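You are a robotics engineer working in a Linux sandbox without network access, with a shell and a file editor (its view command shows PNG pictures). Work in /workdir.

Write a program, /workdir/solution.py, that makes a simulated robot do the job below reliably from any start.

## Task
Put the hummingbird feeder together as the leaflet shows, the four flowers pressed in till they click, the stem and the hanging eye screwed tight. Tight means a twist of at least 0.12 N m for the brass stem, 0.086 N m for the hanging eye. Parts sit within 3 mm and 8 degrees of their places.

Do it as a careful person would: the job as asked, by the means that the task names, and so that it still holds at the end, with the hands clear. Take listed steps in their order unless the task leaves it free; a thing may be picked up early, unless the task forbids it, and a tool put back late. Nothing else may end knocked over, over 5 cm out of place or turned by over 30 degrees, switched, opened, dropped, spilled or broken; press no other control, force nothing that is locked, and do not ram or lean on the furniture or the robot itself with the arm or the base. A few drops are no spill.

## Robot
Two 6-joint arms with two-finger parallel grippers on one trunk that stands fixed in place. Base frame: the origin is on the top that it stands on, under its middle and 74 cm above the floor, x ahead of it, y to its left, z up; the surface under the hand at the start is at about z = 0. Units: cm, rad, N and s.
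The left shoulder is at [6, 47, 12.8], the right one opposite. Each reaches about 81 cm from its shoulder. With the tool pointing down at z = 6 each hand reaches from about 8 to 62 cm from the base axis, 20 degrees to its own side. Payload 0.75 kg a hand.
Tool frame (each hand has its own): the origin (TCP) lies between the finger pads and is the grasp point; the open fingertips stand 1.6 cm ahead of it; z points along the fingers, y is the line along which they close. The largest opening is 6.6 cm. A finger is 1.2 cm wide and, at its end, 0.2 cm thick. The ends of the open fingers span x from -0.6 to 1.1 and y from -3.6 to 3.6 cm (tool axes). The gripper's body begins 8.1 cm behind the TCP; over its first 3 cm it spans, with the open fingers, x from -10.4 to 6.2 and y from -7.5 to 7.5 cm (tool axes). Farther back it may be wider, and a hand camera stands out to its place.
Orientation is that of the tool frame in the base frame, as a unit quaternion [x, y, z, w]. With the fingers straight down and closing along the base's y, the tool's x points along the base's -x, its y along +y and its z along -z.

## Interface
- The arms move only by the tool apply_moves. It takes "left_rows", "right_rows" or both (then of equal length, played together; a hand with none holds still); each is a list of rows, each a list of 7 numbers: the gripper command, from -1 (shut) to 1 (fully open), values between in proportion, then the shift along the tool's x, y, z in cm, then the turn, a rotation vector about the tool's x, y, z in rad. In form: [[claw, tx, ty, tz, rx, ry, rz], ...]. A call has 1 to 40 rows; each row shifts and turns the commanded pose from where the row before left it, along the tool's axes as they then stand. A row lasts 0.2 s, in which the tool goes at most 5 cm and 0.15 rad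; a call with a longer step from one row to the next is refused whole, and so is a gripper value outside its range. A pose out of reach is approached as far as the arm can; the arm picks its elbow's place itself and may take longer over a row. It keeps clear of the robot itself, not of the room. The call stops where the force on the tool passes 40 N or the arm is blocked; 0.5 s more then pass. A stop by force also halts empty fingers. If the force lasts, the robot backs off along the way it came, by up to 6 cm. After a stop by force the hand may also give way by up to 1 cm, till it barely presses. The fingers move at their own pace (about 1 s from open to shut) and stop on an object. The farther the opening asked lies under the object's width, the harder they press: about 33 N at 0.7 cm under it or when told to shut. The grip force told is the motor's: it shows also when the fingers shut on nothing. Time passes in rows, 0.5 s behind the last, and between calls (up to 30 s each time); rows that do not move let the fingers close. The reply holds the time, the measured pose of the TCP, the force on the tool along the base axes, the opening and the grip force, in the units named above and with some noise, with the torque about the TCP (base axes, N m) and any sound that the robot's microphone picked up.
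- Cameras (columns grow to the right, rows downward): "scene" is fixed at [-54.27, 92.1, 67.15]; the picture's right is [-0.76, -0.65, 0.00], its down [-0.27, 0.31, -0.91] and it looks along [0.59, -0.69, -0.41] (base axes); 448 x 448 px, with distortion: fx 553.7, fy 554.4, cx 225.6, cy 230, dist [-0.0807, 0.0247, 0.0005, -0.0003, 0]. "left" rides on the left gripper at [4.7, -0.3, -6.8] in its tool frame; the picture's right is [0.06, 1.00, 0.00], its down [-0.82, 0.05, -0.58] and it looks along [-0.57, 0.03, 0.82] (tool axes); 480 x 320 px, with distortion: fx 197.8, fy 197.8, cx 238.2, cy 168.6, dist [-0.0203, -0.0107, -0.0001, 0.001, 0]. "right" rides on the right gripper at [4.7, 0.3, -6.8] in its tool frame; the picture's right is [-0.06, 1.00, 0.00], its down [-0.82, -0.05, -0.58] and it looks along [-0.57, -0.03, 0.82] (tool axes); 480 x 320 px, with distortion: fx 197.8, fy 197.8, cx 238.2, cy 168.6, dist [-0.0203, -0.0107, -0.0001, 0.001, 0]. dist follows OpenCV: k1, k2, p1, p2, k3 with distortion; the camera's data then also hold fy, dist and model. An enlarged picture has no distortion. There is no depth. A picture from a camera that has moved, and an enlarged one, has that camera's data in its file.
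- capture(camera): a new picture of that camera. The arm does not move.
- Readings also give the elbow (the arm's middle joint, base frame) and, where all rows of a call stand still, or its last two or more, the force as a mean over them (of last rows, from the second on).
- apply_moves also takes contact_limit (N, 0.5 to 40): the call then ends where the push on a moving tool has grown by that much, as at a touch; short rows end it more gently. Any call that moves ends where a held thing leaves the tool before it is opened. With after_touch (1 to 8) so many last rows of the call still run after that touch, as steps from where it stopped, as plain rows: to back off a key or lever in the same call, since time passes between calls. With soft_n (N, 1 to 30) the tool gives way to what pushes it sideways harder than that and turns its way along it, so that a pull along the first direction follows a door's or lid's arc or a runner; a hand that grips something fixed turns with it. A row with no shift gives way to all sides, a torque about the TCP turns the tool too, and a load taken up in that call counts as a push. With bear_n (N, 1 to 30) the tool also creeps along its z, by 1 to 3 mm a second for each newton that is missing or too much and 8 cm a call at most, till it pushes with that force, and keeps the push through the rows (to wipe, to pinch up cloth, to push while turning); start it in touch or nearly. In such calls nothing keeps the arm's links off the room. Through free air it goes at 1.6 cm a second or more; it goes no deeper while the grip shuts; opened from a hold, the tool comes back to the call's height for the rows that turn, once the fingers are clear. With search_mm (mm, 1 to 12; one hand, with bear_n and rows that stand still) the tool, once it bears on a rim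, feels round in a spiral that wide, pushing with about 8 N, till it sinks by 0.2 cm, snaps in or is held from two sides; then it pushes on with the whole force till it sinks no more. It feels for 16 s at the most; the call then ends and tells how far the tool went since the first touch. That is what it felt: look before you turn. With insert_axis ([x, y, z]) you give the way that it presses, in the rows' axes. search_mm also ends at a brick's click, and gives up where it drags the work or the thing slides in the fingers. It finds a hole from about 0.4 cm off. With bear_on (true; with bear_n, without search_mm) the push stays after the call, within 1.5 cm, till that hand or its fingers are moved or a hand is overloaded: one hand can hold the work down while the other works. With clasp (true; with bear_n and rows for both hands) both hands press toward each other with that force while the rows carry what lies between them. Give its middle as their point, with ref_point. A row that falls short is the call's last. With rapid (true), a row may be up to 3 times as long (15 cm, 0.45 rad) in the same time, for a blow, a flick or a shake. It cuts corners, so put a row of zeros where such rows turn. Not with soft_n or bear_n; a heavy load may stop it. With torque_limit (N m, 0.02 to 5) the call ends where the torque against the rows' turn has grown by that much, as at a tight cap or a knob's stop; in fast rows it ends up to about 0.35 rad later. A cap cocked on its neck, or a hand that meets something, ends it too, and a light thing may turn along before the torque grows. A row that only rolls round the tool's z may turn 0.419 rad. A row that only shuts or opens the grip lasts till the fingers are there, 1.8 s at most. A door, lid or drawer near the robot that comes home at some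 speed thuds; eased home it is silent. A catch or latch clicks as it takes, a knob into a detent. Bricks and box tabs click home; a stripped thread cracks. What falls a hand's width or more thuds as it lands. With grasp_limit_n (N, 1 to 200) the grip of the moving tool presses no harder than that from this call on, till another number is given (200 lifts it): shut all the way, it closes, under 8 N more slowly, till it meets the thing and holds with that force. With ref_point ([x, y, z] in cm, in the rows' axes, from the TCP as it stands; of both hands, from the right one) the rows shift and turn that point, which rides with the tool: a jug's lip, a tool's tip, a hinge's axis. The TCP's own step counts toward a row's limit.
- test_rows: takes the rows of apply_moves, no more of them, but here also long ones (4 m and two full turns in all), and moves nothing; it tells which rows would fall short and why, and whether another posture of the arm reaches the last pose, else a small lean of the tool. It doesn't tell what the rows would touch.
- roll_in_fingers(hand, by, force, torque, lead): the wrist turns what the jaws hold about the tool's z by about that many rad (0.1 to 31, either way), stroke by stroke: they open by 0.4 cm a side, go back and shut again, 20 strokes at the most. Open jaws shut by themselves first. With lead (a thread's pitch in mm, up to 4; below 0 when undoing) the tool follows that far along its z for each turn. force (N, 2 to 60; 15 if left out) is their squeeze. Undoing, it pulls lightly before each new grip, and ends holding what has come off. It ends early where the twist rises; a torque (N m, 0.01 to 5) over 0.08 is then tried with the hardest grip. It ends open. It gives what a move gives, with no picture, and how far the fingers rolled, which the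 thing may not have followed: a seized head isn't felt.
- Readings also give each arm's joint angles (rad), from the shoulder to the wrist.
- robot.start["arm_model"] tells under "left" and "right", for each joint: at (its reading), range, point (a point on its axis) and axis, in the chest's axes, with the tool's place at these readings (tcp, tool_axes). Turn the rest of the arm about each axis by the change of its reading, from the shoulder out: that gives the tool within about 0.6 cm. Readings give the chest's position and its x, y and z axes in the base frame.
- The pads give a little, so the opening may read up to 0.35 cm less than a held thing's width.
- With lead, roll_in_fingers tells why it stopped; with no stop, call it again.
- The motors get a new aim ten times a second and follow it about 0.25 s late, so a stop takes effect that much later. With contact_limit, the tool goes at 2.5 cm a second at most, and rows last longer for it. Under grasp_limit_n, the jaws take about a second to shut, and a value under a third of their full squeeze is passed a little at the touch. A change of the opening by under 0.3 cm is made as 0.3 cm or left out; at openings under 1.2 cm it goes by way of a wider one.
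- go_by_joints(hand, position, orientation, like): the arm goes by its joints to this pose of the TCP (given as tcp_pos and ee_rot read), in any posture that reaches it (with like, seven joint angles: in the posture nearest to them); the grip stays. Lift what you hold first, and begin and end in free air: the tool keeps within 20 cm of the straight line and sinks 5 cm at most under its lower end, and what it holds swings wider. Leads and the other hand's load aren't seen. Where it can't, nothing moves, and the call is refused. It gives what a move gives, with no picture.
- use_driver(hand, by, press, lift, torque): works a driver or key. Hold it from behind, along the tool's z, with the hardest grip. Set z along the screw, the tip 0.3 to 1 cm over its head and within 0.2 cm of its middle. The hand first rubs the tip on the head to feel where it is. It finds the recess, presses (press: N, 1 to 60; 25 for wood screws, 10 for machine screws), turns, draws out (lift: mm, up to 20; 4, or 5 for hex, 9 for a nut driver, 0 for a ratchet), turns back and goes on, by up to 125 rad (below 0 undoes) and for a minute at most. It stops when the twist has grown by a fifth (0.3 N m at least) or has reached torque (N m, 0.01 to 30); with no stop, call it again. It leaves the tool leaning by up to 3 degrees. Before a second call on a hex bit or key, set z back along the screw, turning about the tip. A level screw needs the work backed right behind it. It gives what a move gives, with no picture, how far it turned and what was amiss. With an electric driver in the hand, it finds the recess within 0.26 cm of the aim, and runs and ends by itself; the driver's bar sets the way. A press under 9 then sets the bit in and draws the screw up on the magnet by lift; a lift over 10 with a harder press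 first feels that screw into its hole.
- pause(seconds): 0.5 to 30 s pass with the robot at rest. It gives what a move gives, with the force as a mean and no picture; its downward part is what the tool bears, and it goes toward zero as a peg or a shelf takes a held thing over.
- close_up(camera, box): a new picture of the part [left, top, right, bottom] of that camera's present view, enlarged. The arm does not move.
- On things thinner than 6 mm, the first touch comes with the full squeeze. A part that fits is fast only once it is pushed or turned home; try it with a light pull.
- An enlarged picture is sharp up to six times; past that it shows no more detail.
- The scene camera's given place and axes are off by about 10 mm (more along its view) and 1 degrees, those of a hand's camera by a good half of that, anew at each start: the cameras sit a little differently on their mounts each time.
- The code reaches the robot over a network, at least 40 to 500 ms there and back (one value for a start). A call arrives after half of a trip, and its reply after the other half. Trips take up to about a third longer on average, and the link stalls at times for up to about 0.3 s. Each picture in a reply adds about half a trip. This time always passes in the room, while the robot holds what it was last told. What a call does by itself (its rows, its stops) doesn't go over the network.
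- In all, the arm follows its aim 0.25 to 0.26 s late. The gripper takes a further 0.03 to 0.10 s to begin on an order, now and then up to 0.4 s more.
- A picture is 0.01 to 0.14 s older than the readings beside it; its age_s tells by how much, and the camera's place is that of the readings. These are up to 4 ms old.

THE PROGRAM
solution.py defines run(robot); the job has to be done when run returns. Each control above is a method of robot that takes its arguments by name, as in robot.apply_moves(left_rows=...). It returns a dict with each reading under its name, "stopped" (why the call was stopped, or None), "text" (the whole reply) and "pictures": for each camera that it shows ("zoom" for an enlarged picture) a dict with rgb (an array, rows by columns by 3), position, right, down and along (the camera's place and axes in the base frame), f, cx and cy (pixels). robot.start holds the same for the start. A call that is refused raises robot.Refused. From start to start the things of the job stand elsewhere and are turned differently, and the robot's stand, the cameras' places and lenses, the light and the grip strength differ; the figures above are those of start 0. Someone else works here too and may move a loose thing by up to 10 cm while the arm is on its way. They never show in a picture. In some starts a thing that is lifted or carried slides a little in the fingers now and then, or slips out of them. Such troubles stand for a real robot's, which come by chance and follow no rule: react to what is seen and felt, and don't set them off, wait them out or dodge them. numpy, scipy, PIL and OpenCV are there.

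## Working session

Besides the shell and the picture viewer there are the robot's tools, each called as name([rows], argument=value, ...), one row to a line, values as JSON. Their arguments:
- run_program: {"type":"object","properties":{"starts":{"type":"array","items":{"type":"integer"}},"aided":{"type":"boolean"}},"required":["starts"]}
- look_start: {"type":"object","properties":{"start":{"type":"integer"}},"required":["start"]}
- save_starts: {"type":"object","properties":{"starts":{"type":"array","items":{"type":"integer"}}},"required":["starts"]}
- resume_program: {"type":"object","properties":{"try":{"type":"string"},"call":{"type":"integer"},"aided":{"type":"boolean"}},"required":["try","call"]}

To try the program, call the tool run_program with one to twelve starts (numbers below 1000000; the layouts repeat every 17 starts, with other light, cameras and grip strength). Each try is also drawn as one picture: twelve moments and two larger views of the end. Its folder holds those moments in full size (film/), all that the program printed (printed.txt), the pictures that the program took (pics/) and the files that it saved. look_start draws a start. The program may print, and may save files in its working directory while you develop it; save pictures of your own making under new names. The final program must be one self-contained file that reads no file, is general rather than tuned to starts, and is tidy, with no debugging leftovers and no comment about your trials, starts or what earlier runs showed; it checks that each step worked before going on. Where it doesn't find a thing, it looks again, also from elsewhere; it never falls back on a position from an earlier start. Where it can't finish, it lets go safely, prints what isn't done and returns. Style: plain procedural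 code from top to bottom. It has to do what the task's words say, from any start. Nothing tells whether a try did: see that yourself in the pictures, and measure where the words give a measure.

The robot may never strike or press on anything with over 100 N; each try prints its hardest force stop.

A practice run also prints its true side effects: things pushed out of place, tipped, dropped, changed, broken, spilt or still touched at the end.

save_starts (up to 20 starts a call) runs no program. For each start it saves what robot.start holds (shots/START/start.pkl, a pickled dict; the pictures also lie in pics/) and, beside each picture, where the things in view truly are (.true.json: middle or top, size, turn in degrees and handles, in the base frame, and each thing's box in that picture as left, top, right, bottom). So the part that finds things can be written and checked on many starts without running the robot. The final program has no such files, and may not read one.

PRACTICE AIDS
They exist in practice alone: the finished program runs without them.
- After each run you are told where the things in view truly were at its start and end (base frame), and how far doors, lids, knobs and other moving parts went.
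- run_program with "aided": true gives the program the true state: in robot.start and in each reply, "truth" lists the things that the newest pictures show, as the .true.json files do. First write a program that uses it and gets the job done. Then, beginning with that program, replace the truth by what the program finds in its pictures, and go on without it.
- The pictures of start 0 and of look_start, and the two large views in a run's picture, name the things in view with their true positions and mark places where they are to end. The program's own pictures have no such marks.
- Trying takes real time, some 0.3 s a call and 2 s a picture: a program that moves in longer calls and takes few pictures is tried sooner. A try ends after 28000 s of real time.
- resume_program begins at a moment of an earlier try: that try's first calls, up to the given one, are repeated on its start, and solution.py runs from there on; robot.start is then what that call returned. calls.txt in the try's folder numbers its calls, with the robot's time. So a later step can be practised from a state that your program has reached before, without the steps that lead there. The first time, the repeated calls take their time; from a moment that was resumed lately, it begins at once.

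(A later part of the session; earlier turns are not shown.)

run_program(starts=[10], aided=true)

```text
start 10: the program crashed; ended at 1 s after 1 calls; force stops 0; side effects: none; picture: runs/003_start10/film.png
truly, at the start (base frame, cm): nectar dish middle [28.5, 10.6, 3.0], turned 154.0 degrees; feeder cover middle [31.3, 41.4, 1.4], turned -100.0 degrees; ant moat middle [43.1, 6.4, 1.0], turned 172.0 degrees; feeder flower middle [26.2, -4.5, 1.1], turned -30.0 degrees; feeder flower middle [13.8, -19.8, 1.1], turned -19.0 degrees; feeder flower middle [44.3, -10.6, 1.1], turned -151.0 degrees; feeder flower middle [35.3, -3.6, 1.1], turned -101.0 degrees; brass stem middle [31.1, -15.7, 7.3], turned 95.0 degrees; hanging eye middle [15.2, -0.8, 0.7], turned 180.0 degrees; small drying block middle [28.7, -20.0, 1.3], turned -85.0 degrees; feeder leaflet middle [60.4, 3.8, 13.3], turned -96.0 degrees
truly, at the end (base frame, cm): nectar dish middle [28.5, 10.6, 3.0], turned 154.0 degrees; feeder cover middle [31.3, 41.4, 1.4], turned -100.0 degrees; ant moat middle [43.1, 6.4, 1.0], turned 172.0 degrees; feeder flower middle [26.2, -4.5, 1.1], turned -30.0 degrees; feeder flower middle [13.8, -19.8, 1.1], turned -19.0 degrees; feeder flower middle [44.3, -10.6, 1.1], turned -151.0 degrees; feeder flower middle [35.3, -3.6, 1.1], turned -101.0 degrees; brass stem middle [31.1, -15.7, 7.3], turned 95.0 degrees; hanging eye middle [15.2, -0.8, 0.7], turned 180.0 degrees; small drying block middle [28.7, -20.0, 1.3], turned -85.0 degrees; feeder leaflet middle [60.4, 3.8, 13.3], turned -96.0 degrees
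dict_keys(['stopped', 'text', 'clock', 'left_tcp_pos', 'left_ee_rot', 'left_wrist_force', 'left_moment', 'left_grip_width', 'left_grasp_force', 'left_joint angles', 'left_elbow', 'right_tcp_pos', 'right_ee_rot', 'right_wrist_force', 'right_moment', 'right_grip_width', 'right_grasp_force', 'right_joint angles', 'right_elbow', 'chest position', 'chest axes', 'truth', 'pictures', 'arm_model'])
['Refused', 'start']
[{'name': 'nectar dish', 'centre': [28.5, 10.6, 3.0], 'size': [14.1, 14.1, 5.9], 'yaw': 154.0, 'tilt': 0, 'foot_top_z': [0.0, 5.9]}, {'name': 'feeder cover', 'centre': [31.3, 41.4, 1.4], 'size': [19.4, 19.4, 2.7], 'yaw': -100.0, 'tilt': 0, 'foot_top_z': [0.0, 2.7]}, {'name': 'ant moat', 'centre': [43.1, 6.4, 1.0], 'size': [5.5, 5.5, 2.0], 'yaw': 172.0, 'tilt': 0, 'foot_top_z': [0.0, 2.0]}, {'name': 'feeder flower', 'centre': [26.2, -4.5, 1.1], 'size': [2.9, 2.9, 2.2], 'yaw': -30.0, 'tilt': 0, 'foot_top_z': [0.0, 2.2]}, {'name': 'feeder flower', 'centre': [13.8, -19.8, 1.1], 'size': [2.9, 2.9, 2.2], 'yaw': -19.0, 'tilt': 0, 'foot_top_z': [0.0, 2.2]}, {'name': 'feeder flower', 'centre': [44.3, -10.6, 1.1], 'size': [2.9, 2.9, 2.2], 'yaw': -151.0, 'tilt': 0, 'foot_top_z': [0.0, 2.2]}, {'name': 'feeder flower', 'centre': [35.3, -3.6, 1.1], 'size': [2.9, 2.9, 2.2], 'yaw': -101.0, 'tilt': 0, 'foot_top_z': [0.0, 2.2]}, {'name': 'brass stem', 'centre': [31.1, -15.7, 7.3], 'size': [2.8, 2.8, 11.4], 'yaw': 95.0, 'tilt': 0, 'foot_top_z': [1.6, 13.0]}, {'name': 'hanging eye', 'centre': [15.2, -0.8, 0.7], 'size': [3.1, 2.0, 4.3], 'yaw': 180.0, 'tilt': 104, 'foot_top_z': [-1.0, 2.4]}, {'name': 'small drying block', 'centre': [28.7, -20.0, 1.3], 'size': [21.0, 10.0, 2.6], 'yaw': -85.0, 'tilt': 0, 'foot_top_z': [0.0, 2.6]}, {'name': 'feeder leaflet', 'centre': [60.4, 3.8, 13.3], 'size':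 [42.0, 19.3, 26.5], 'yaw': -96.0, 'tilt': 0, 'foot_top_z': [0.0, 26.5]}]
taken
dict_keys(['stopped', 'text', 'taken', 'truth', 'pictures'])
Traceback (most recent call last):
  File "solution.py", line 13, in run
    b = t['box']
        ~^^^^^^^
KeyError: 'box'
```

```bash
cd /workdir; cat > solution.py <<'E'
import numpy as np
from PIL import Image
from scipy.spatial.transform import Rotation as R

def proj(p, X):
    d = np.asarray(X,float)-p['position']
    x, y = d@p['right']/(d@p['along']), d@p['down']/(d@p['along'])
    r2=x*x+y*y; k=p.get('dist',[0]*5)
    s=1+k[0]*r2+k[1]*r2*r2
    return np.array([p['cx']+p['f']*x*s, p['cy']+p['f']*y*s]), p['f']/(d@p['along'])

def run(robot):
    tr = robot.start.get('truth')
    p = robot.start['pictures']['scene']
    for t in tr:
        c, s = proj(p, t['centre'])
        h = max(max(t['size'])*s*0.6+10, 25)
        box = [max(0,c[0]-h), max(0,c[1]-h), min(447,c[0]+h), min(447,c[1]+h)]
        z = robot.close_up(camera='scene', box=[int(v) for v in box])
        print(t['name'], z['text'], {k:(v if k!='rgb' else v.shape) for k,v in z['pictures']['zoom'].items()})
E
```

```text
(no output)
```

run_program(starts=[10,7], aided=true)

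```text
start 10: the program ran to its end; ended at 7 s after 11 calls; force stops 0; side effects: none; picture: runs/004_start10/film.png
truly, at the start (base frame, cm): nectar dish middle [28.5, 10.6, 3.0], turned 154.0 degrees; feeder cover middle [31.3, 41.4, 1.4], turned -100.0 degrees; ant moat middle [43.1, 6.4, 1.0], turned 172.0 degrees; feeder flower middle [26.2, -4.5, 1.1], turned -30.0 degrees; feeder flower middle [13.8, -19.8, 1.1], turned -19.0 degrees; feeder flower middle [44.3, -10.6, 1.1], turned -151.0 degrees; feeder flower middle [35.3, -3.6, 1.1], turned -101.0 degrees; brass stem middle [31.1, -15.7, 7.3], turned 95.0 degrees; hanging eye middle [15.2, -0.8, 0.7], turned 180.0 degrees; small drying block middle [28.7, -20.0, 1.3], turned -85.0 degrees; feeder leaflet middle [60.4, 3.8, 13.3], turned -96.0 degrees
truly, at the end (base frame, cm): nectar dish middle [28.5, 10.6, 3.0], turned 154.0 degrees; feeder cover middle [31.3, 41.4, 1.4], turned -100.0 degrees; ant moat middle [43.1, 6.4, 1.0], turned 172.0 degrees; feeder flower middle [26.2, -4.5, 1.1], turned -30.0 degrees; feeder flower middle [13.8, -19.8, 1.1], turned -19.0 degrees; feeder flower middle [44.3, -10.6, 1.1], turned -151.0 degrees; feeder flower middle [35.3, -3.6, 1.1], turned -101.0 degrees; brass stem middle [31.1, -15.7, 7.3], turned 95.0 degrees; hanging eye middle [15.2, -0.8, 0.7], turned 180.0 degrees; small drying block middle [28.7, -20.0, 1.3], turned -85.0 degrees; feeder leaflet middle [60.4, 3.8, 13.3], turned -96.0 degrees
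f, cx and cy of its own {'position': array([  8.78, 100.54,  43.13]), 'right': array([-0.9877, -0.1562,  0.    ]), 'down': array([-0.0582,  0.3681, -0.928 ]), 'along': array([ 0.145 , -0.9166, -0.3726]), 'f': 4349.7, 'cx': 255.9, 'cy': 250.9, 'age_s': 0.033, 'rgb': (448, 448, 3)}
feeder flower 8.91 times; it has an f, cx and cy of its own {'position': array([  8.78, 100.54,  43.13]), 'right': array([-0.9877, -0.1562,  0.    ]), 'down': array([-0.0582,  0.3681, -0.928 ]), 'along': array([ 0.145 , -0.9166, -0.3726]), 'f': 4327.6, 'cx': -244.2, 'cy': 420.6, 'age_s': 0.019, 'rgb': (448, 448, 3)}
feeder flower 8.90 times; it has an f, cx and cy of its own {'position': array([  8.78, 100.54,  43.13]), 'right': array([-0.9877, -0.1562,  0.    ]), 'down': array([-0.0582,  0.3681, -0.928 ]), 'along': array([ 0.145 , -0.9166, -0.3726]), 'f': 4320.3, 'cx': 853.5, 'cy': 366.5, 'age_s': 0.048, 'rgb': (448, 448, 3)}
feeder flower 8.94 times; it has an f, cx and cy of its own {'position': array([  8.78, 100.54,  43.13]), 'right': array([-0.9877, -0.1562,  0.    ]), 'down': array([-0.0582,  0.3681, -0.928 ]), 'along': array([ 0.145 , -0.9166, -0.3726]), 'f': 4342.3, 'cx': 605.3, 'cy': 259.7, 'age_s': 0.034, 'rgb': (448, 448, 3)}
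brass stem 6.03 times; it has an f, cx and cy of its own {'position': array([  8.78, 100.54,  43.13]), 'right': array([-0.9877, -0.1562,  0.    ]), 'down': array([-0.0582,  0.3681, -0.928 ]), 'along': array([ 0.145 , -0.9166, -0.3726]), 'f': 2929.7, 'cx': 318.3, 'cy': 483.8, 'age_s': 0.03, 'rgb': (448, 448, 3)}
hanging eye 8.94 times; it has an f, cx and cy of its own {'position': array([  8.78, 100.54,  43.13]), 'right': array([-0.9877, -0.1562,  0.    ]), 'down': array([-0.0582,  0.3681, -0.928 ]), 'along': array([ 0.145 , -0.9166, -0.3726]), 'f': 4342.3, 'cx': -146.9, 'cy': 161.5, 'age_s': 0.049, 'rgb': (448, 448, 3)}
small drying block 3.88 times; it has an f, cx and cy of its own {'position': array([  8.78, 100.54,  43.13]), 'right': array([-0.9877, -0.1562,  0.    ]), 'down': array([-0.0582,  0.3681, -0.928 ]), 'along': array([ 0.145 , -0.9166, -0.3726]), 'f': 1884.8, 'cx': 239.9, 'cy': 323.3, 'age_s': 0.045, 'rgb': (448, 448, 3)}
feeder leaflet 1.76 times; it has an f, cx and cy of its own {'position': array([  8.78, 100.54,  43.13]), 'right': array([-0.9877, -0.1562,  0.    ]), 'down': array([-0.0582,  0.3681, -0.928 ]), 'along': array([ 0.145 , -0.9166, -0.3726]), 'f': 854.0, 'cx': 418.7, 'cy': 313.9, 'age_s': 0.03, 'rgb': (448, 448, 3)}

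start 7: the program ran to its end; ended at 2 s after 11 calls; force stops 0; side effects: none; picture: runs/004_start7/film.png
truly, at the start (base frame, cm): nectar dish middle [29.7, 6.0, 3.0], turned -85.0 degrees; feeder cover middle [22.1, 27.9, 1.4], turned 68.0 degrees; ant moat middle [16.9, 10.3, 1.0], turned 93.0 degrees; feeder flower middle [38.9, -20.2, 1.1], turned 134.0 degrees; feeder flower middle [20.9, -30.4, 0.9], turned 145.0 degrees; feeder flower middle [42.0, 15.7, 1.1], turned -138.0 degrees; feeder flower middle [37.9, -27.2, 1.1], turned 32.0 degrees; brass stem middle [22.9, -14.4, 7.3], turned 87.0 degrees; hanging eye middle [38.3, -16.3, 0.7], turned -1.0 degrees; feeder leaflet middle [62.3, 15.2, 13.3], turned -90.0 degrees; small drying block middle [19.9, -18.3, 1.3], turned -93.0 degrees
truly, at the end (base frame, cm): nectar dish middle [29.7, 6.0, 3.0], turned -85.0 degrees; feeder cover middle [22.1, 27.9, 1.4], turned 68.0 degrees; ant moat middle [16.9, 10.3, 1.0], turned 93.0 degrees; feeder flower middle [38.9, -20.2, 1.1], turned 134.0 degrees; feeder flower middle [20.9, -30.4, 0.9], turned 145.0 degrees; feeder flower middle [42.0, 15.7, 1.1], turned -138.0 degrees; feeder flower middle [37.9, -27.2, 1.1], turned 32.0 degrees; brass stem middle [22.9, -14.4, 7.3], turned 87.0 degrees; hanging eye middle [38.3, -16.3, 0.7], turned -1.0 degrees; feeder leaflet middle [62.3, 15.2, 13.3], turned -90.0 degrees; small drying block middle [19.9, -18.3, 1.3], turned -93.0 degrees
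cx and cy of its own {'position': array([-26.14,  12.  , 129.6 ]), 'right': array([-0.2821, -0.9594,  0.    ]), 'down': array([-0.8825,  0.2595, -0.3923]), 'along': array([ 0.3763, -0.1107, -0.9198]), 'f': 4720.0, 'cx': -172.9, 'cy': 723.8, 'age_s': 0.086, 'rgb': (448, 448, 3)}
feeder flower 8.87 times; it has an f, cx and cy of its own {'position': array([-26.14,  12.  , 129.6 ]), 'right': array([-0.2821, -0.9594,  0.    ]), 'down': array([-0.8825,  0.2595, -0.3923]), 'along': array([ 0.3763, -0.1107, -0.9198]), 'f': 4696.2, 'cx': -687.9, 'cy': 295.6, 'age_s': 0.112, 'rgb': (448, 448, 3)}
feeder flower 8.88 times; it has an f, cx and cy of its own {'position': array([-26.14,  12.  , 129.6 ]), 'right': array([-0.2821, -0.9594,  0.    ]), 'down': array([-0.8825,  0.2595, -0.3923]), 'along': array([ 0.3763, -0.1107, -0.9198]), 'f': 4704.1, 'cx': 977.5, 'cy': 517.8, 'age_s': 0.051, 'rgb': (448, 448, 3)}
feeder flower 8.88 times; it has an f, cx and cy of its own {'position': array([-26.14,  12.  , 129.6 ]), 'right': array([-0.2821, -0.9594,  0.    ]), 'down': array([-0.8825,  0.2595, -0.3923]), 'along': array([ 0.3763, -0.1107, -0.9198]), 'f': 4704.1, 'cx': -403.5, 'cy': 749.3, 'age_s': 0.067, 'rgb': (448, 448, 3)}
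brass stem 5.95 times; it has an f, cx and cy of its own {'position': array([-26.14,  12.  , 129.6 ]), 'right': array([-0.2821, -0.9594,  0.    ]), 'down': array([-0.8825,  0.2595, -0.3923]), 'along': array([ 0.3763, -0.1107, -0.9198]), 'f': 3152.0, 'cx': -44.2, 'cy': 277.8, 'age_s': 0.093, 'rgb': (448, 448, 3)}
hanging eye 8.93 times; it has an f, cx and cy of its own {'position': array([-26.14,  12.  , 129.6 ]), 'right': array([-0.2821, -0.9594,  0.    ]), 'down': array([-0.8825,  0.2595, -0.3923]), 'along': array([ 0.3763, -0.1107, -0.9198]), 'f': 4728.0, 'cx': -66.2, 'cy': 670.8, 'age_s': 0.109, 'rgb': (448, 448, 3)}
feeder leaflet 2.07 times; it has an f, cx and cy of its own {'position': array([-26.14,  12.  , 129.6 ]), 'right': array([-0.2821, -0.9594,  0.    ]), 'down': array([-0.8825,  0.2595, -0.3923]), 'along': array([ 0.3763, -0.1107, -0.9198]), 'f': 1094.4, 'cx': 448.9, 'cy': 476.7, 'age_s': 0.058, 'rgb': (448, 448, 3)}
small drying block 3.81 times; it has an f, cx and cy of its own {'position': array([-26.14,  12.  , 129.6 ]), 'right': array([-0.2821, -0.9594,  0.    ]), 'down': array([-0.8825,  0.2595, -0.3923]), 'along': array([ 0.3763, -0.1107, -0.9198]), 'f': 2017.0, 'cx': -9.1, 'cy': 199.1, 'age_s': 0.074, 'rgb': (448, 448, 3)}
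```

```bash
cd /workdir; ls -R runs/004_start10 | head -60; cat runs/004_start10/calls.txt; cat > mont.py <<'E'
import sys,glob
from PIL import Image, ImageDraw
def mont(files,out,cols=4,w=None):
    ims=[Image.open(f).convert('RGB') for f in files]
    if w: ims=[i.resize((w,int(i.height*w/i.width)),Image.LANCZOS) for i in ims]
    W=max(i.width for i in ims);H=max(i.height for i in ims)
    rows=(len(ims)+cols-1)//cols
    M=Image.new('RGB',(W*cols,H*rows))
    for k,i in enumerate(ims):
        ImageDraw.Draw(i).text((3,3),files[k].split('/')[-1],fill=(255,0,255))
        M.paste(i,(W*(k%cols),H*(k//cols)))
    M.save(out)
if __name__=='__main__':
    mont(sys.argv[4:],sys.argv[1],int(sys.argv[2]),int(sys.argv[3]) or None)
E
python3 mont.py m1.png 4 0 runs/004_start10/pics/*zoom*.png;  python3 mont.py m2.png 4 0 runs/004_start7/pics/*zoom*.png
```

```text
runs/004_start10:
calls.txt
film
film.png
pics
printed.txt
solution.py

runs/004_start10/film:
00_0s.png
01_0s.png
02_0s.png
03_5s.png
04_5s.png
05_5s.png
06_5s.png
07_5s.png
08_5s.png
09_7s.png
10_7s.png
11_7s.png

runs/004_start10/pics:
000_left.json
000_left.png
000_right.json
000_right.png
000_scene.json
000_scene.png
001_zoom.json
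001_zoom.png
002_zoom.json
002_zoom.png
003_zoom.json
003_zoom.png
004_zoom.json
004_zoom.png
005_zoom.json
005_zoom.png
006_zoom.json
006_zoom.png
007_zoom.json
007_zoom.png
008_zoom.json
008_zoom.png
009_zoom.json
009_zoom.png
011_zoom.json
011_zoom.png
012_zoom.json
012_zoom.png
1 0.2 s close_up
2 0.9 s close_up
3 1.5 s close_up
4 2.1 s close_up
5 2.7 s close_up
6 3.4 s close_up
7 4.0 s close_up
8 4.6 s close_up
9 5.2 s close_up
10 5.9 s close_up
11 6.5 s close_up
```

View /workdir/m1.png

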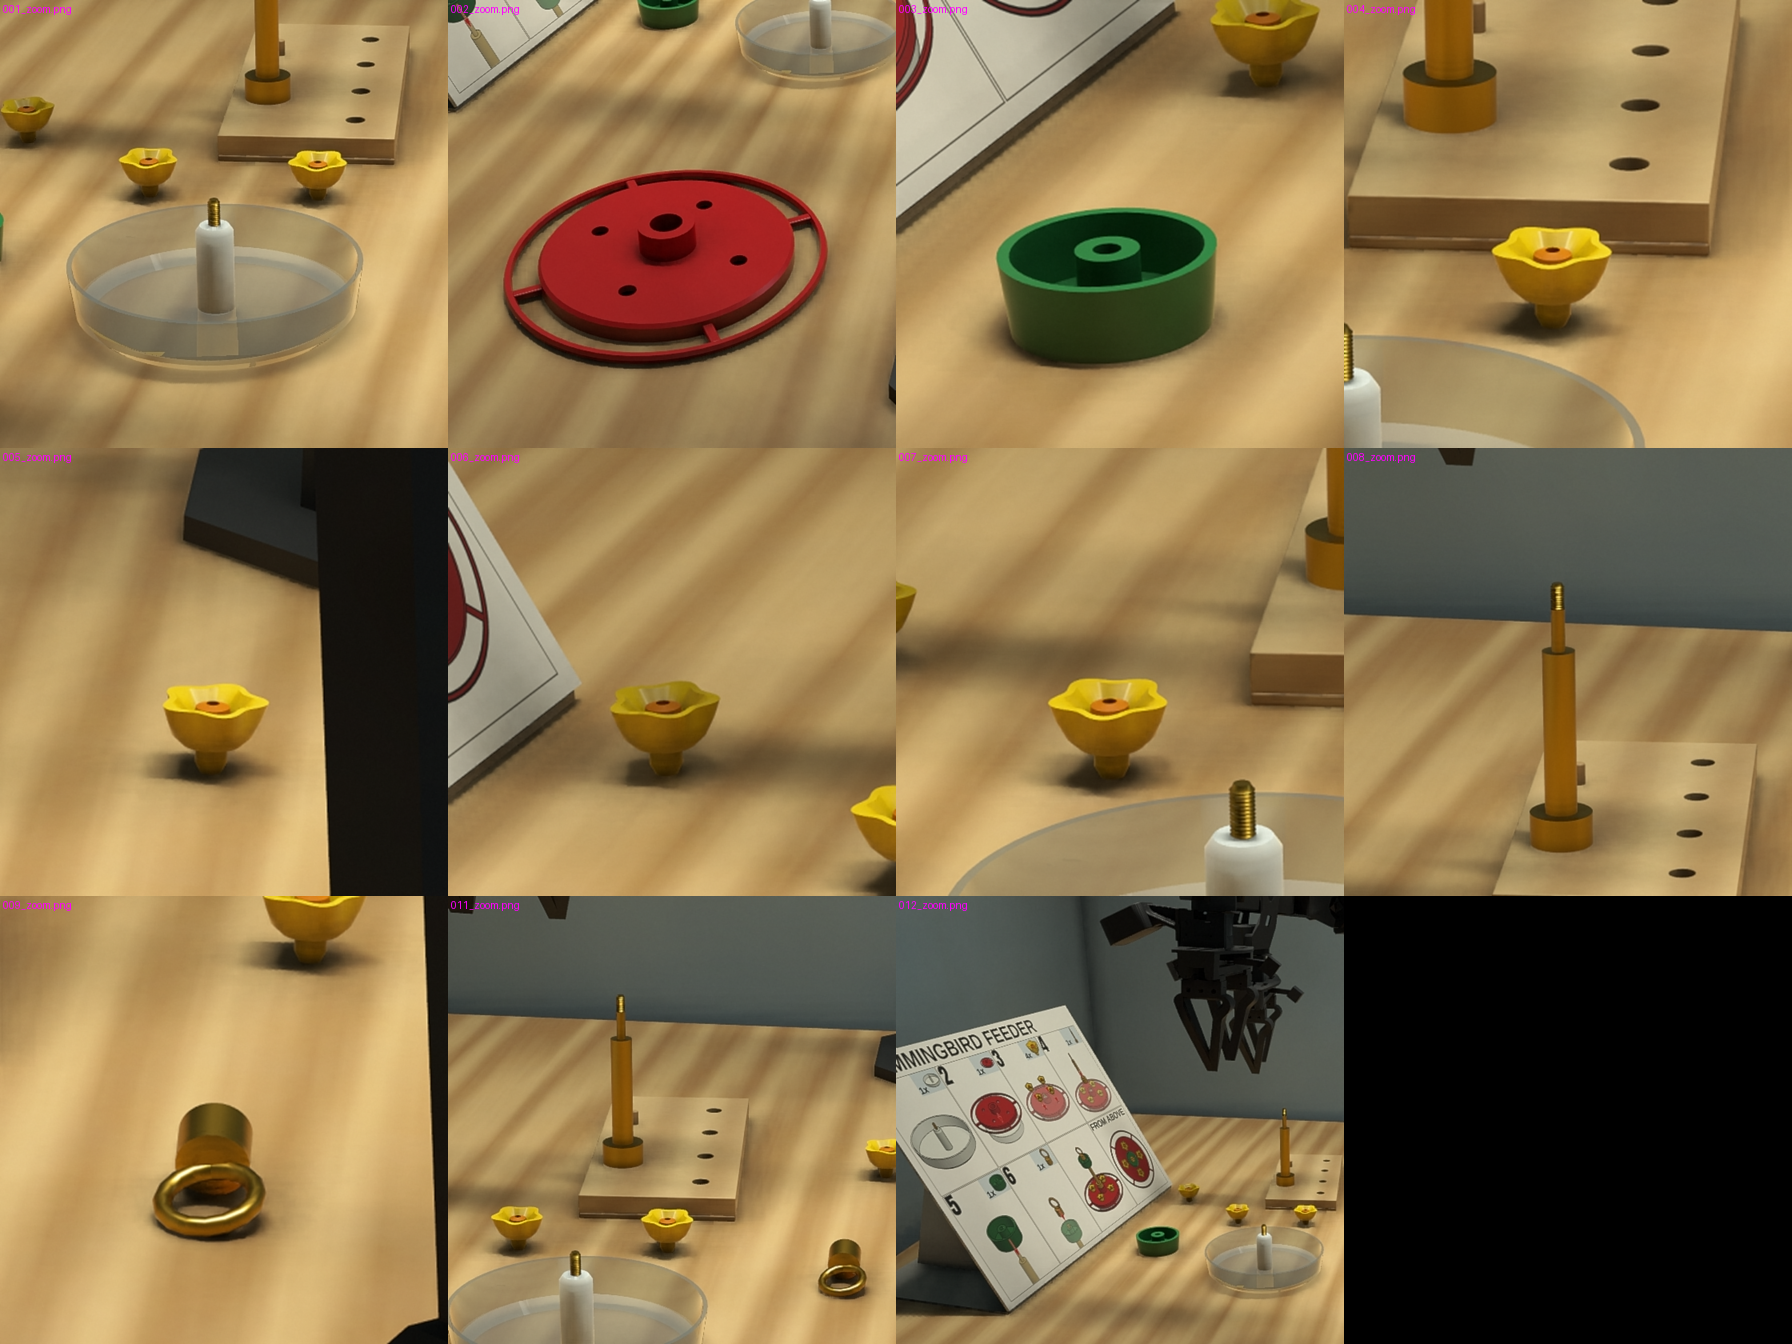

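View /workdir/runs/004_start10/film.png

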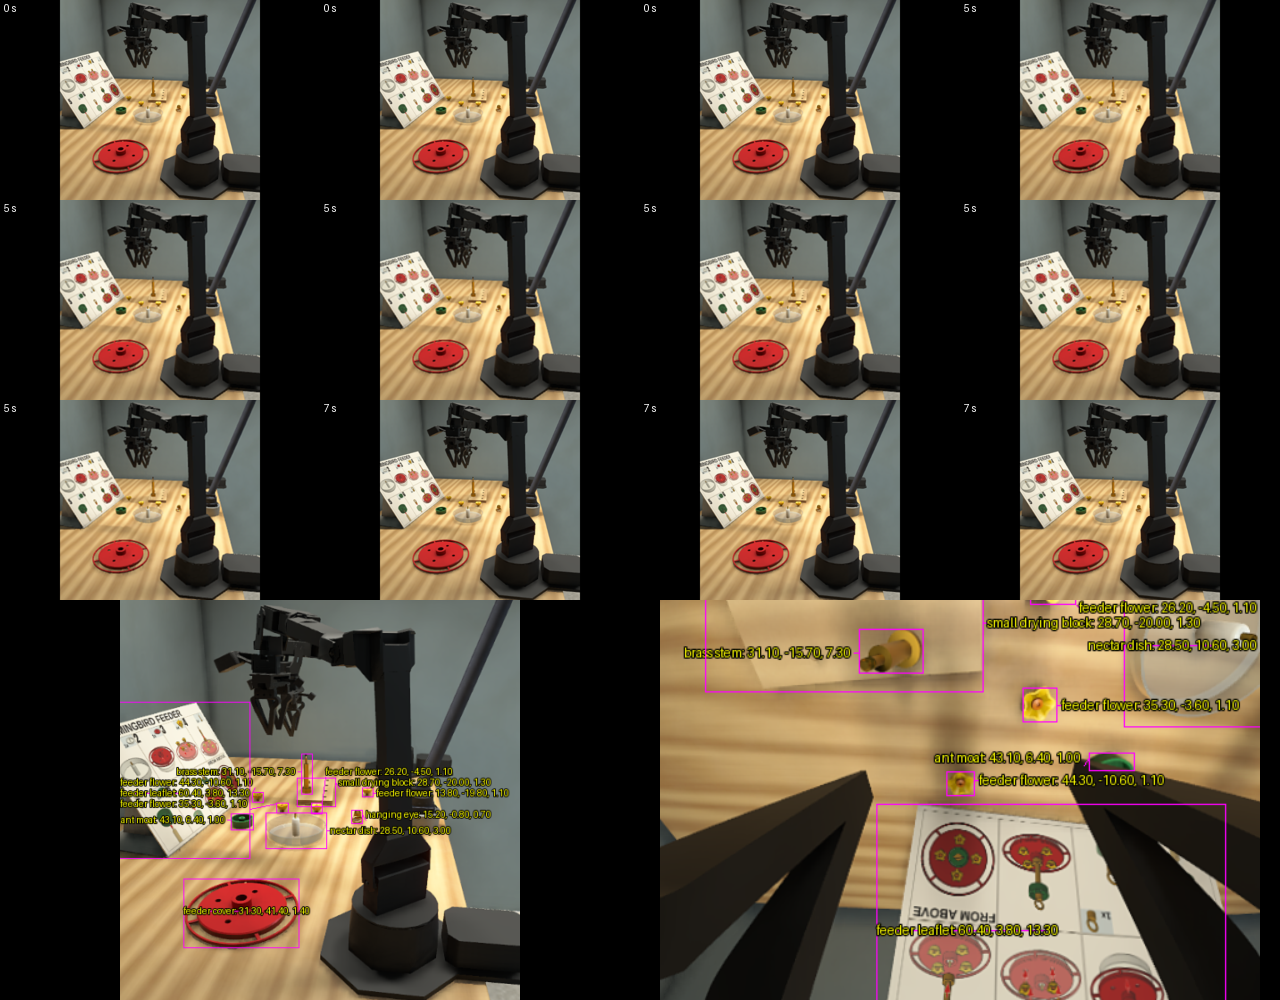

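```bash
cd /workdir; cat > solution.py <<'E'
import numpy as np, time
from PIL import Image
from scipy.spatial.transform import Rotation as R
np.set_printoptions(precision=3, suppress=True)
def proj(p, X):
    d = np.asarray(X,float)-p['position']
    x, y = d@p['right']/(d@p['along']), d@p['down']/(d@p['along'])
    r2=x*x+y*y; k=p.get('dist',[0]*5)
    s=1+k[0]*r2+k[1]*r2*r2
    return np.array([p['cx']+p['f']*x*s, p['cy']+p['f']*y*s]), p['f']/(d@p['along'])

def run(robot):
    t=time.time()
    r=robot.apply_moves(left_rows=[[1,0,4,0,0,0,0]]*9)
    print(r['text']); print(r.keys(), r['pictures'].keys(), time.time()-t)
    for i in range(3):
        t=time.time()
        r=robot.apply_moves(left_rows=[[1,0,0,0,0,0,0]])
        print(r['left_tcp_pos'], r['left_ee_rot'], r['left_wrist_force'], r['clock'], time.time()-t)
    for i in range(6):
        r=robot.apply_moves(left_rows=[[1,0,0,0.1,0,0,0]])
        print(r['left_tcp_pos'], r['left_ee_rot'], r['left_wrist_force'], r['clock'])
    for i in range(8):
        r=robot.apply_moves(left_rows=[[1,0,0,-0.1,0,0,0]])
        print(r['left_tcp_pos'], r['left_ee_rot'], r['left_wrist_force'], r['clock'])
    for i in range(6):
        r=robot.apply_moves(left_rows=[[1,0.1,0,0,0,0,0]])
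        print(r['left_tcp_pos'], r['left_ee_rot'], r['left_wrist_force'], r['clock'])
    p = robot.start['pictures']['scene']
    L=[t for t in robot.start['truth'] if 'leaflet' in t['name']][0]
    for dz in (4,-7):
      for dy in (15,5,-5,-15):
        c, s = proj(p, np.array(L['centre'])+[dz*0.5-2,dy,dz])
        h = 8*s
        box = [max(0,c[0]-h), max(0,c[1]-h), min(447,c[0]+h), min(447,c[1]+h)]
        t=time.time()
        z = robot.close_up(camera='scene', box=[int(v) for v in box])
        print(time.time()-t)
    print(robot.test_rows(left_rows=[[1,0,0,10,0,0,0],[1,-40,0,0,0,0,0]])['text'])
E
```

```text
(no output)
```

run_program(starts=[7], aided=true)

```text
start 7: the program ran to its end; ended at 22 s after 33 calls; force stops 0; side effects: none; picture: runs/005_start7/film.png
truly, at the start (base frame, cm): nectar dish middle [29.7, 6.0, 3.0], turned -85.0 degrees; feeder cover middle [22.1, 27.9, 1.4], turned 68.0 degrees; ant moat middle [16.9, 10.3, 1.0], turned 93.0 degrees; feeder flower middle [38.9, -20.2, 1.1], turned 134.0 degrees; feeder flower middle [20.9, -30.4, 0.9], turned 145.0 degrees; feeder flower middle [42.0, 15.7, 1.1], turned -138.0 degrees; feeder flower middle [37.9, -27.2, 1.1], turned 32.0 degrees; brass stem middle [22.9, -14.4, 7.3], turned 87.0 degrees; hanging eye middle [38.3, -16.3, 0.7], turned -1.0 degrees; feeder leaflet middle [62.3, 15.2, 13.3], turned -90.0 degrees; small drying block middle [19.9, -18.3, 1.3], turned -93.0 degrees
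truly, at the end (base frame, cm): nectar dish middle [29.7, 6.0, 3.0], turned -85.0 degrees; feeder cover middle [22.1, 27.9, 1.4], turned 68.0 degrees; ant moat middle [16.9, 10.3, 1.0], turned 93.0 degrees; feeder flower middle [38.9, -20.2, 1.1], turned 134.0 degrees; feeder flower middle [20.9, -30.4, 0.9], turned 145.0 degrees; feeder flower middle [42.0, 15.7, 1.1], turned -138.0 degrees; feeder flower middle [37.9, -27.2, 1.1], turned 32.0 degrees; brass stem middle [22.9, -14.4, 7.3], turned 87.0 degrees; hanging eye middle [38.3, -16.3, 0.7], turned -1.0 degrees; small drying block middle [19.9, -18.3, 1.3], turned -93.0 degrees; feeder leaflet middle [62.3, 15.2, 13.3], turned -90.0 degrees
0.0, 0.0], [0.0, 1.0, 0.0], [0.0, 0.0, 1.0]]
dict_keys(['stopped', 'text', 'clock', 'left_tcp_pos', 'left_ee_rot', 'left_wrist_force', 'left_moment', 'left_grip_width', 'left_grasp_force', 'left_joint angles', 'left_elbow', 'right_tcp_pos', 'right_ee_rot', 'right_wrist_force', 'right_moment', 'right_grip_width', 'right_grasp_force', 'right_joint angles', 'right_elbow', "left joints allow a turn about the tool's z of", 'chest position', 'chest axes', 'truth', 'pictures']) dict_keys([]) 1.288104772567749
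[35.25, 41.04, 21.42] [0.001, 1.0, 0.0, -0.013] [12.0, -2.6, 4.7] 3.2 0.41611337661743164
[35.24, 41.04, 21.41] [0.001, 1.0, 0.0, -0.013] [11.4, -3.2, 5.1] 4.0 0.4188547134399414
[35.23, 41.05, 21.4] [0.001, 1.0, 0.0, -0.013] [10.5, -2.7, 4.3] 4.8 0.4394667148590088
[35.27, 41.04, 21.39] [0.0, 1.0, -0.001, -0.012] [11.3, -2.7, 4.5] 5.6
[35.24, 41.06, 21.26] [0.0, 1.0, -0.001, -0.012] [11.2, -3.2, 5.6] 6.4
[35.23, 41.06, 21.25] [0.0, 1.0, -0.001, -0.012] [11.2, -3.3, 4.4] 7.2
[35.28, 41.05, 21.13] [0.0, 1.0, -0.001, -0.01] [11.2, -2.5, 5.5] 8.0
[35.16, 41.08, 20.87] [0.0, 1.0, -0.001, -0.013] [12.3, -2.9, 5.7] 8.8
[35.17, 41.08, 20.85] [0.0, 1.0, -0.001, -0.012] [10.9, -3.0, 5.0] 9.7
[35.16, 41.08, 20.84] [0.0, 1.0, -0.001, -0.012] [7.0, -1.7, 1.1] 10.5
[35.15, 41.08, 20.84] [0.0, 1.0, -0.001, -0.012] [5.3, -2.1, -1.8] 11.3
[35.09, 41.07, 20.87] [0.0, 1.0, -0.001, -0.013] [-0.2, 1.0, -6.3] 12.2
[34.99, 41.1, 20.95] [0.0, 1.0, 0.0, -0.016] [-1.5, 0.7, -9.1] 13.0
[35.01, 41.11, 21.02] [0.0, 1.0, 0.0, -0.016] [-0.9, 0.8, -8.7] 13.8
[35.01, 41.12, 21.14] [0.0, 1.0, 0.0, -0.015] [-1.7, 0.1, -8.2] 14.6
[35.02, 41.1, 21.23] [0.0, 1.0, 0.0, -0.015] [-2.0, 0.8, -7.1] 15.4
[35.03, 41.12, 21.27] [0.001, 1.0, 0.0, -0.015] [-2.3, -0.2, -8.7] 16.2
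[35.04, 41.11, 21.33] [0.001, 1.0, -0.001, -0.014] [1.8, -1.0, -4.9] 17.0
[35.04, 41.11, 21.35] [0.001, 1.0, -0.001, -0.014] [6.0, -0.5, -2.2] 17.8
[35.05, 41.13, 21.41] [0.001, 1.0, -0.001, -0.013] [9.1, -1.3, 0.3] 18.6
[35.0, 41.13, 21.44] [0.001, 1.0, -0.001, -0.013] [6.7, -1.0, -1.5] 19.4
[34.96, 41.13, 21.59] [0.001, 1.0, -0.001, -0.011] [12.1, -1.6, 3.3] 20.2
[34.83, 41.15, 21.64] [0.001, 1.0, -0.001, -0.01] [12.9, -2.4, 4.4] 21.0
0.4707479476928711
0.37859272956848145
0.372403621673584
0.3748140335083008
0.35506319999694824
0.35359764099121094
0.3784184455871582
0.4987330436706543
left hand would fall short: row 2 (row 2: the arm is stretched; short by 11.4 cm and 0.0 rad; no clear posture reaches the last pose from here)
```

```bash
cd /workdir; head -22 runs/005_start7/printed.txt; python3 mont.py m1.png 4 0 runs/005_start7/pics/*zoom*.png
```

```text
clock: 2.4
left_tcp_pos: [35.25, 40.91, 21.46]
left_ee_rot: [0.001, 1.0, 0.0, -0.013]
left_wrist_force: [11.5, -2.9, 5.4]
left_moment: [0.1, 0.25, 0.02]
left_grip_width: 6.6
left_grasp_force: 0.1
left_joint angles: [0.202, -0.18, 0.0, 1.817, 0.005, 1.531, 0.199]
left_elbow: [6.51, 46.9, 43.4]
right_tcp_pos: [33.69, -32.76, 30.84]
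right_ee_rot: [-0.001, 1.0, -0.002, -0.003]
right_wrist_force: [-2.1, -0.7, -2.8]
right_moment: [0.13, -0.18, -0.01]
right_grip_width: 6.6
right_grasp_force: 0.0
right_joint angles: [0.475, -0.122, 0.0, 1.44, 0.0, 1.833, 0.471]
right_elbow: [8.0, -46.03, 43.29]
left joints allow a turn about the tool's z of: [3.142, -2.793]
chest position: [0.01, 0.0, 12.8]
chest axes: [[1.0, 0.0, 0.0], [0.0, 1.0, 0.0], [0.0, 0.0, 1.0]]
dict_keys(['stopped', 'text', 'clock', 'left_tcp_pos', 'left_ee_rot', 'left_wrist_force', 'left_moment', 'left_grip_width', 'left_grasp_force', 'left_joint angles', 'left_elbow', 'right_tcp_pos', 'right_ee_rot', 'right_wrist_force', 'right_moment', 'right_grip_width', 'right_grasp_force', 'right_joint angles', 'right_elbow', "left joints allow a turn about the tool's z of", 'chest position', 'chest axes', 'truth', 'pictures']) dict_keys([]) 1.288104772567749
[35.25, 41.04, 21.42] [0.001, 1.0, 0.0, -0.013] [12.0, -2.6, 4.7] 3.2 0.41611337661743164
```

View /workdir/m1.png

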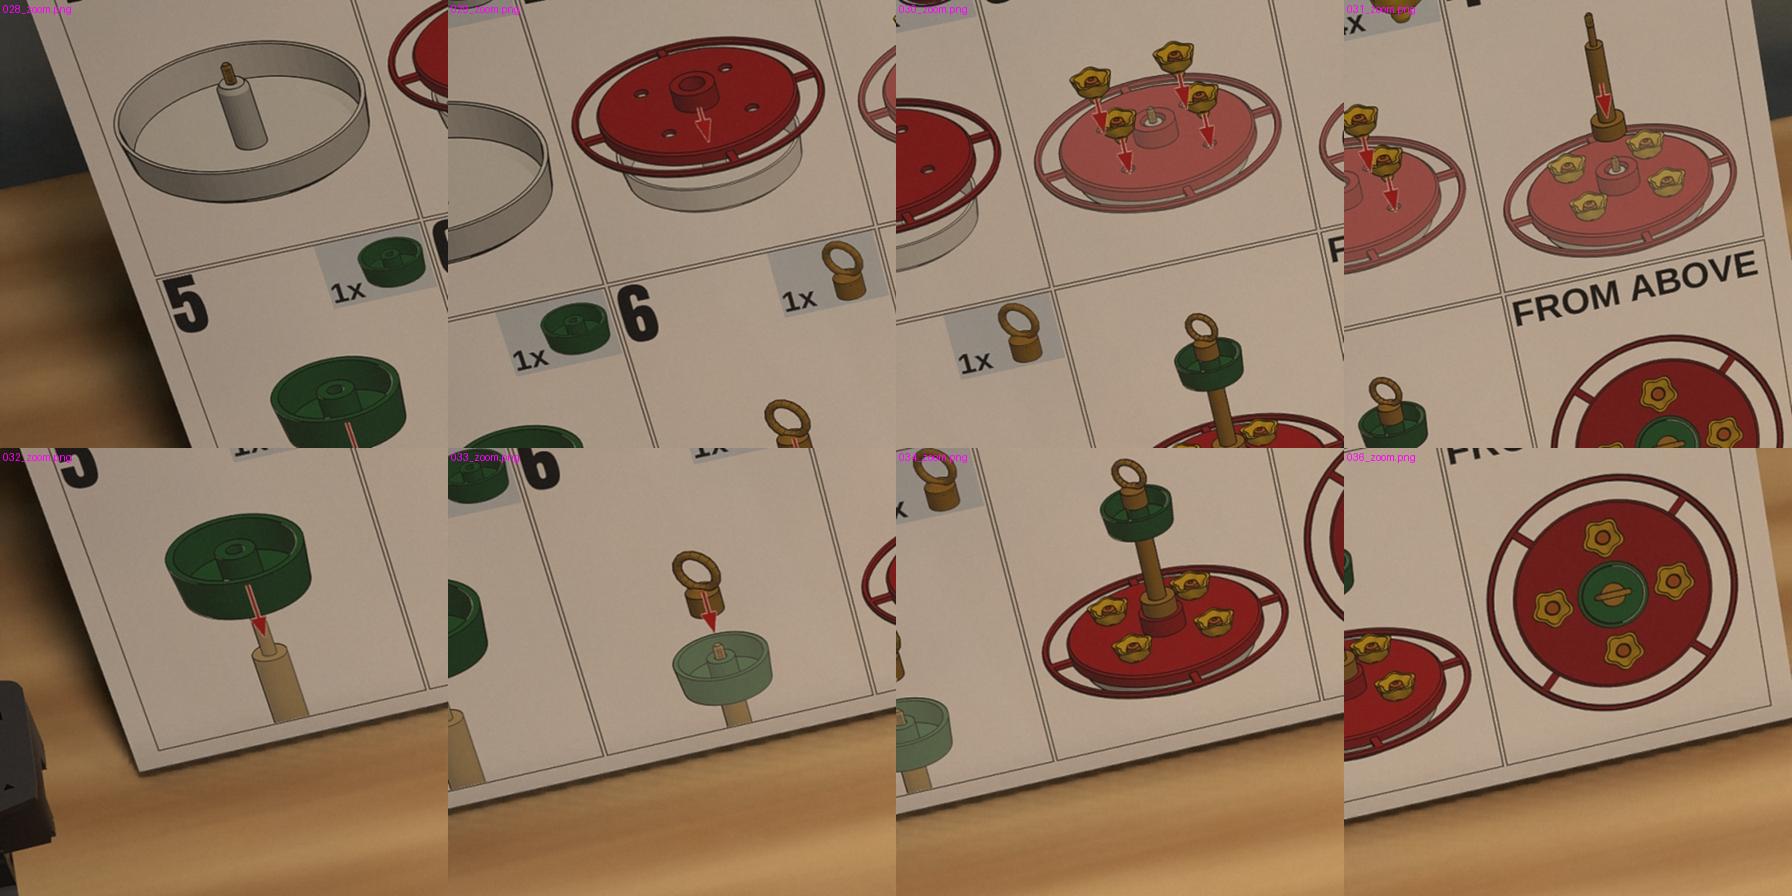

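```bash
cd /workdir; cat > lib0.py <<'E'
import numpy as np, time, pickle, cv2
from scipy.spatial.transform import Rotation as R
np.set_printoptions(precision=3, suppress=True, linewidth=150)
S={}
DOWN=np.diag([-1.,1,-1])
def init(robot):
    S['robot']=robot; S['r']=robot.start; S['grip']={'left':1.,'right':1.}; S['log']=[]
def pose(h):
    r=S['r']; return np.array(r[h+'_tcp_pos'],float), R.from_quat(r[h+'_ee_rot']).as_matrix()
def play(h,rows,**kw):
    r=S['robot'].apply_moves(**{h+'_rows':[[float(v) for v in x] for x in rows]},**kw); S['r']=r
    if r['stopped']: print('stopped',r['stopped'])
    return r
def orient(yaw=0,pitch=0,roll=0):
    return R.from_euler('z',yaw,degrees=True).as_matrix()@DOWN@R.from_euler('yx',[pitch,roll],degrees=True).as_matrix()
def rows_to(h,p,Q,step=3.,turn=0.14):
    p0,Q0=pose(h)
    w=R.from_matrix(Q0.T@Q).as_rotvec(); d=np.asarray(p)-p0
    n=int(max(1,np.ceil(np.linalg.norm(d)/step),np.ceil(np.linalg.norm(w)/turn)))
    return [[S['grip'][h],*((Q0@R.from_rotvec(w*i/n).as_matrix()).T@d/n),*(w/n)] for i in range(n)]
def goto(h,p,Q,tries=2,**kw):
    for k in range(tries):
        rows=rows_to(h,p,Q)
        for i in range(0,len(rows),40): r=play(h,rows[i:i+40],**kw)
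        if r['stopped']: break
    return r
def grip(h,g,**kw):
    S['grip'][h]=g
    return play(h,[[g,0,0,0,0,0,0]],**kw)
def snap(h,tag='',box=None):
    r=S['robot'].capture(camera=h) if box is None else S['robot'].close_up(camera=h,box=[int(b) for b in box])
    p=r['pictures'][h if box is None else 'zoom']
    S['log'].append(dict(tag=tag,h=h,pic=p,r={k:v for k,v in S['r'].items() if k not in('pictures','text')},truth=r.get('truth')))
    return p
def save(name='log.pkl'):
    pickle.dump(dict(log=S['log'],start={k:v for k,v in S['robot'].start.items()}),open(name,'wb'))
def proj(p, X):
    d = np.asarray(X,float)-p['position']
    z=d@p['along']
    x, y = d@p['right']/z, d@p['down']/z
    r2=x*x+y*y; k=p.get('dist',[0]*5)
    s=1+k[0]*r2+k[1]*r2*r2
    return np.stack([p['cx']+p['f']*x*s, p['cy']+p['f']*y*s],-1), p['f']/z
def thing(n):
    return [t for t in S['robot'].start['truth'] if n in t['name']]
E
cat lib0.py > solution.py; cat >> solution.py <<'E'
def run(robot):
    init(robot)
    h='left'
    c=np.array(thing('cover')[0]['centre'])
    for g in (1,0.5,0,-0.5,-1,1):
        grip(h,g); play(h,[[g,0,0,0,0,0,0]]*2); snap(h,'g%g'%g); print(g,S['r']['left_grip_width'])
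    for yaw,pitch,roll,d in [(0,0,0,14),(0,-20,0,14),(0,0,0,8),(45,0,0,14),(90,0,0,14),(140,0,0,14),(90,20,0,14),(0,20,0,14),(-45,0,0,14),(-90,0,0,14),(-140,0,0,14),(-90,0,20,14),(0,0,20,14),(0,0,-20,14),(0,0,0,20),(0,0,0,14)]:
        Q=orient(yaw,pitch,roll)
        goto(h,c-Q[:,2]*d+Q[:,0]*(-1),Q)
        snap(h,'cov')
        print(yaw,pitch,roll,pose(h)[0],S['r']['left_joint angles'])
    save()
E
```

```text
(no output)
```

run_program(starts=[10], aided=true)

```text
start 10: the program ran to its end; ended at 84 s after 66 calls; force stops 0; side effects: none; picture: runs/006_start10/film.png
truly, at the start (base frame, cm): nectar dish middle [28.5, 10.6, 3.0], turned 154.0 degrees; feeder cover middle [31.3, 41.4, 1.4], turned -100.0 degrees; ant moat middle [43.1, 6.4, 1.0], turned 172.0 degrees; feeder flower middle [26.2, -4.5, 1.1], turned -30.0 degrees; feeder flower middle [13.8, -19.8, 1.1], turned -19.0 degrees; feeder flower middle [44.3, -10.6, 1.1], turned -151.0 degrees; feeder flower middle [35.3, -3.6, 1.1], turned -101.0 degrees; brass stem middle [31.1, -15.7, 7.3], turned 95.0 degrees; hanging eye middle [15.2, -0.8, 0.7], turned 180.0 degrees; small drying block middle [28.7, -20.0, 1.3], turned -85.0 degrees; feeder leaflet middle [60.4, 3.8, 13.3], turned -96.0 degrees
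truly, at the end (base frame, cm): nectar dish middle [28.5, 10.6, 3.0], turned 154.0 degrees; feeder cover middle [31.3, 41.4, 1.4], turned -100.0 degrees; ant moat middle [43.1, 6.4, 1.0], turned 172.0 degrees; feeder flower middle [26.2, -4.5, 1.1], turned -30.0 degrees; feeder flower middle [13.8, -19.8, 1.1], turned -19.0 degrees; feeder flower middle [44.3, -10.6, 1.1], turned -151.0 degrees; feeder flower middle [35.3, -3.6, 1.1], turned -101.0 degrees; brass stem middle [31.1, -15.7, 7.3], turned 95.0 degrees; hanging eye middle [15.2, -0.8, 0.7], turned 180.0 degrees; small drying block middle [28.7, -20.0, 1.3], turned -85.0 degrees; feeder leaflet middle [60.4, 3.8, 13.3], turned -96.0 degrees
1 6.6
0.5 4.99
0 3.29
-0.5 1.7
-1 0.0
1 6.6
0 0 0 [32.24 41.41 15.34] [0.206, -0.267, 0.0, 2.108, 0.003, 1.297, 0.199]
0 -20 0 [27.44 41.4  14.9 ] [0.372, -0.661, 0.0, 2.452, -0.152, 1.025, 0.431]
0 0 0 [32.38 41.4   9.31] [0.208, -0.176, 0.0, 2.236, 0.003, 1.089, 0.208]
45 0 0 [32.21 42.12 15.54] [0.187, -0.269, 0.0, 2.103, -0.002, 1.312, 0.979]
90 0 0 [31.31 42.41 15.64] [0.18, -0.311, 0.0, 2.136, 0.0, 1.306, 1.749]
140 0 0 [30.47 42.09 15.31] [0.201, -0.326, 0.0, 2.161, -0.003, 1.307, 2.646]
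90 20 0 [31.2  47.12 14.2 ] [-0.272, -0.26, 0.0, 2.185, 0.353, 1.333, 1.196]
0 20 0 [37.21 41.47 14.19] [0.145, 0.131, 0.0, 1.738, 0.047, 1.62, 0.134]
-45 0 0 [31.98 40.72 15.32] [0.237, -0.267, 0.0, 2.108, -0.002, 1.3, -0.557]
-90 0 0 [31.27 40.31 15.4 ] [0.258, -0.29, 0.0, 2.126, -0.002, 1.302, -1.316]
-140 0 0 [30.4  40.76 15.36] [0.25, -0.319, 0.0, 2.154, 0.002, 1.307, -2.201]
-90 0 20 [36.06 40.4  14.59] [0.178, 0.098, 0.0, 1.77, 0.059, 1.621, -1.396]
0 0 20 [32.32 46.23 14.56] [-0.229, -0.237, 0.0, 2.15, 0.354, 1.326, -0.325]
0 0 -20 [32.3  36.47 14.59] [0.586, -0.091, 0.0, 1.998, -0.297, 1.44, 0.66]
0 0 0 [32.36 41.43 21.47] [0.206, -0.293, 0.0, 1.923, 0.003, 1.513, 0.206]
0 0 0 [32.38 41.4  15.35] [0.208, -0.265, 0.0, 2.105, 0.003, 1.293, 0.209]
```

```bash
cd /workdir; ls runs/006_start10; python3 mont.py m1.png 4 0 $(ls runs/006_start10/pics/*left.png | sed -n '2,17p')
```

```text
calls.txt
film
film.png
log.pkl
pics
printed.txt
solution.py
```

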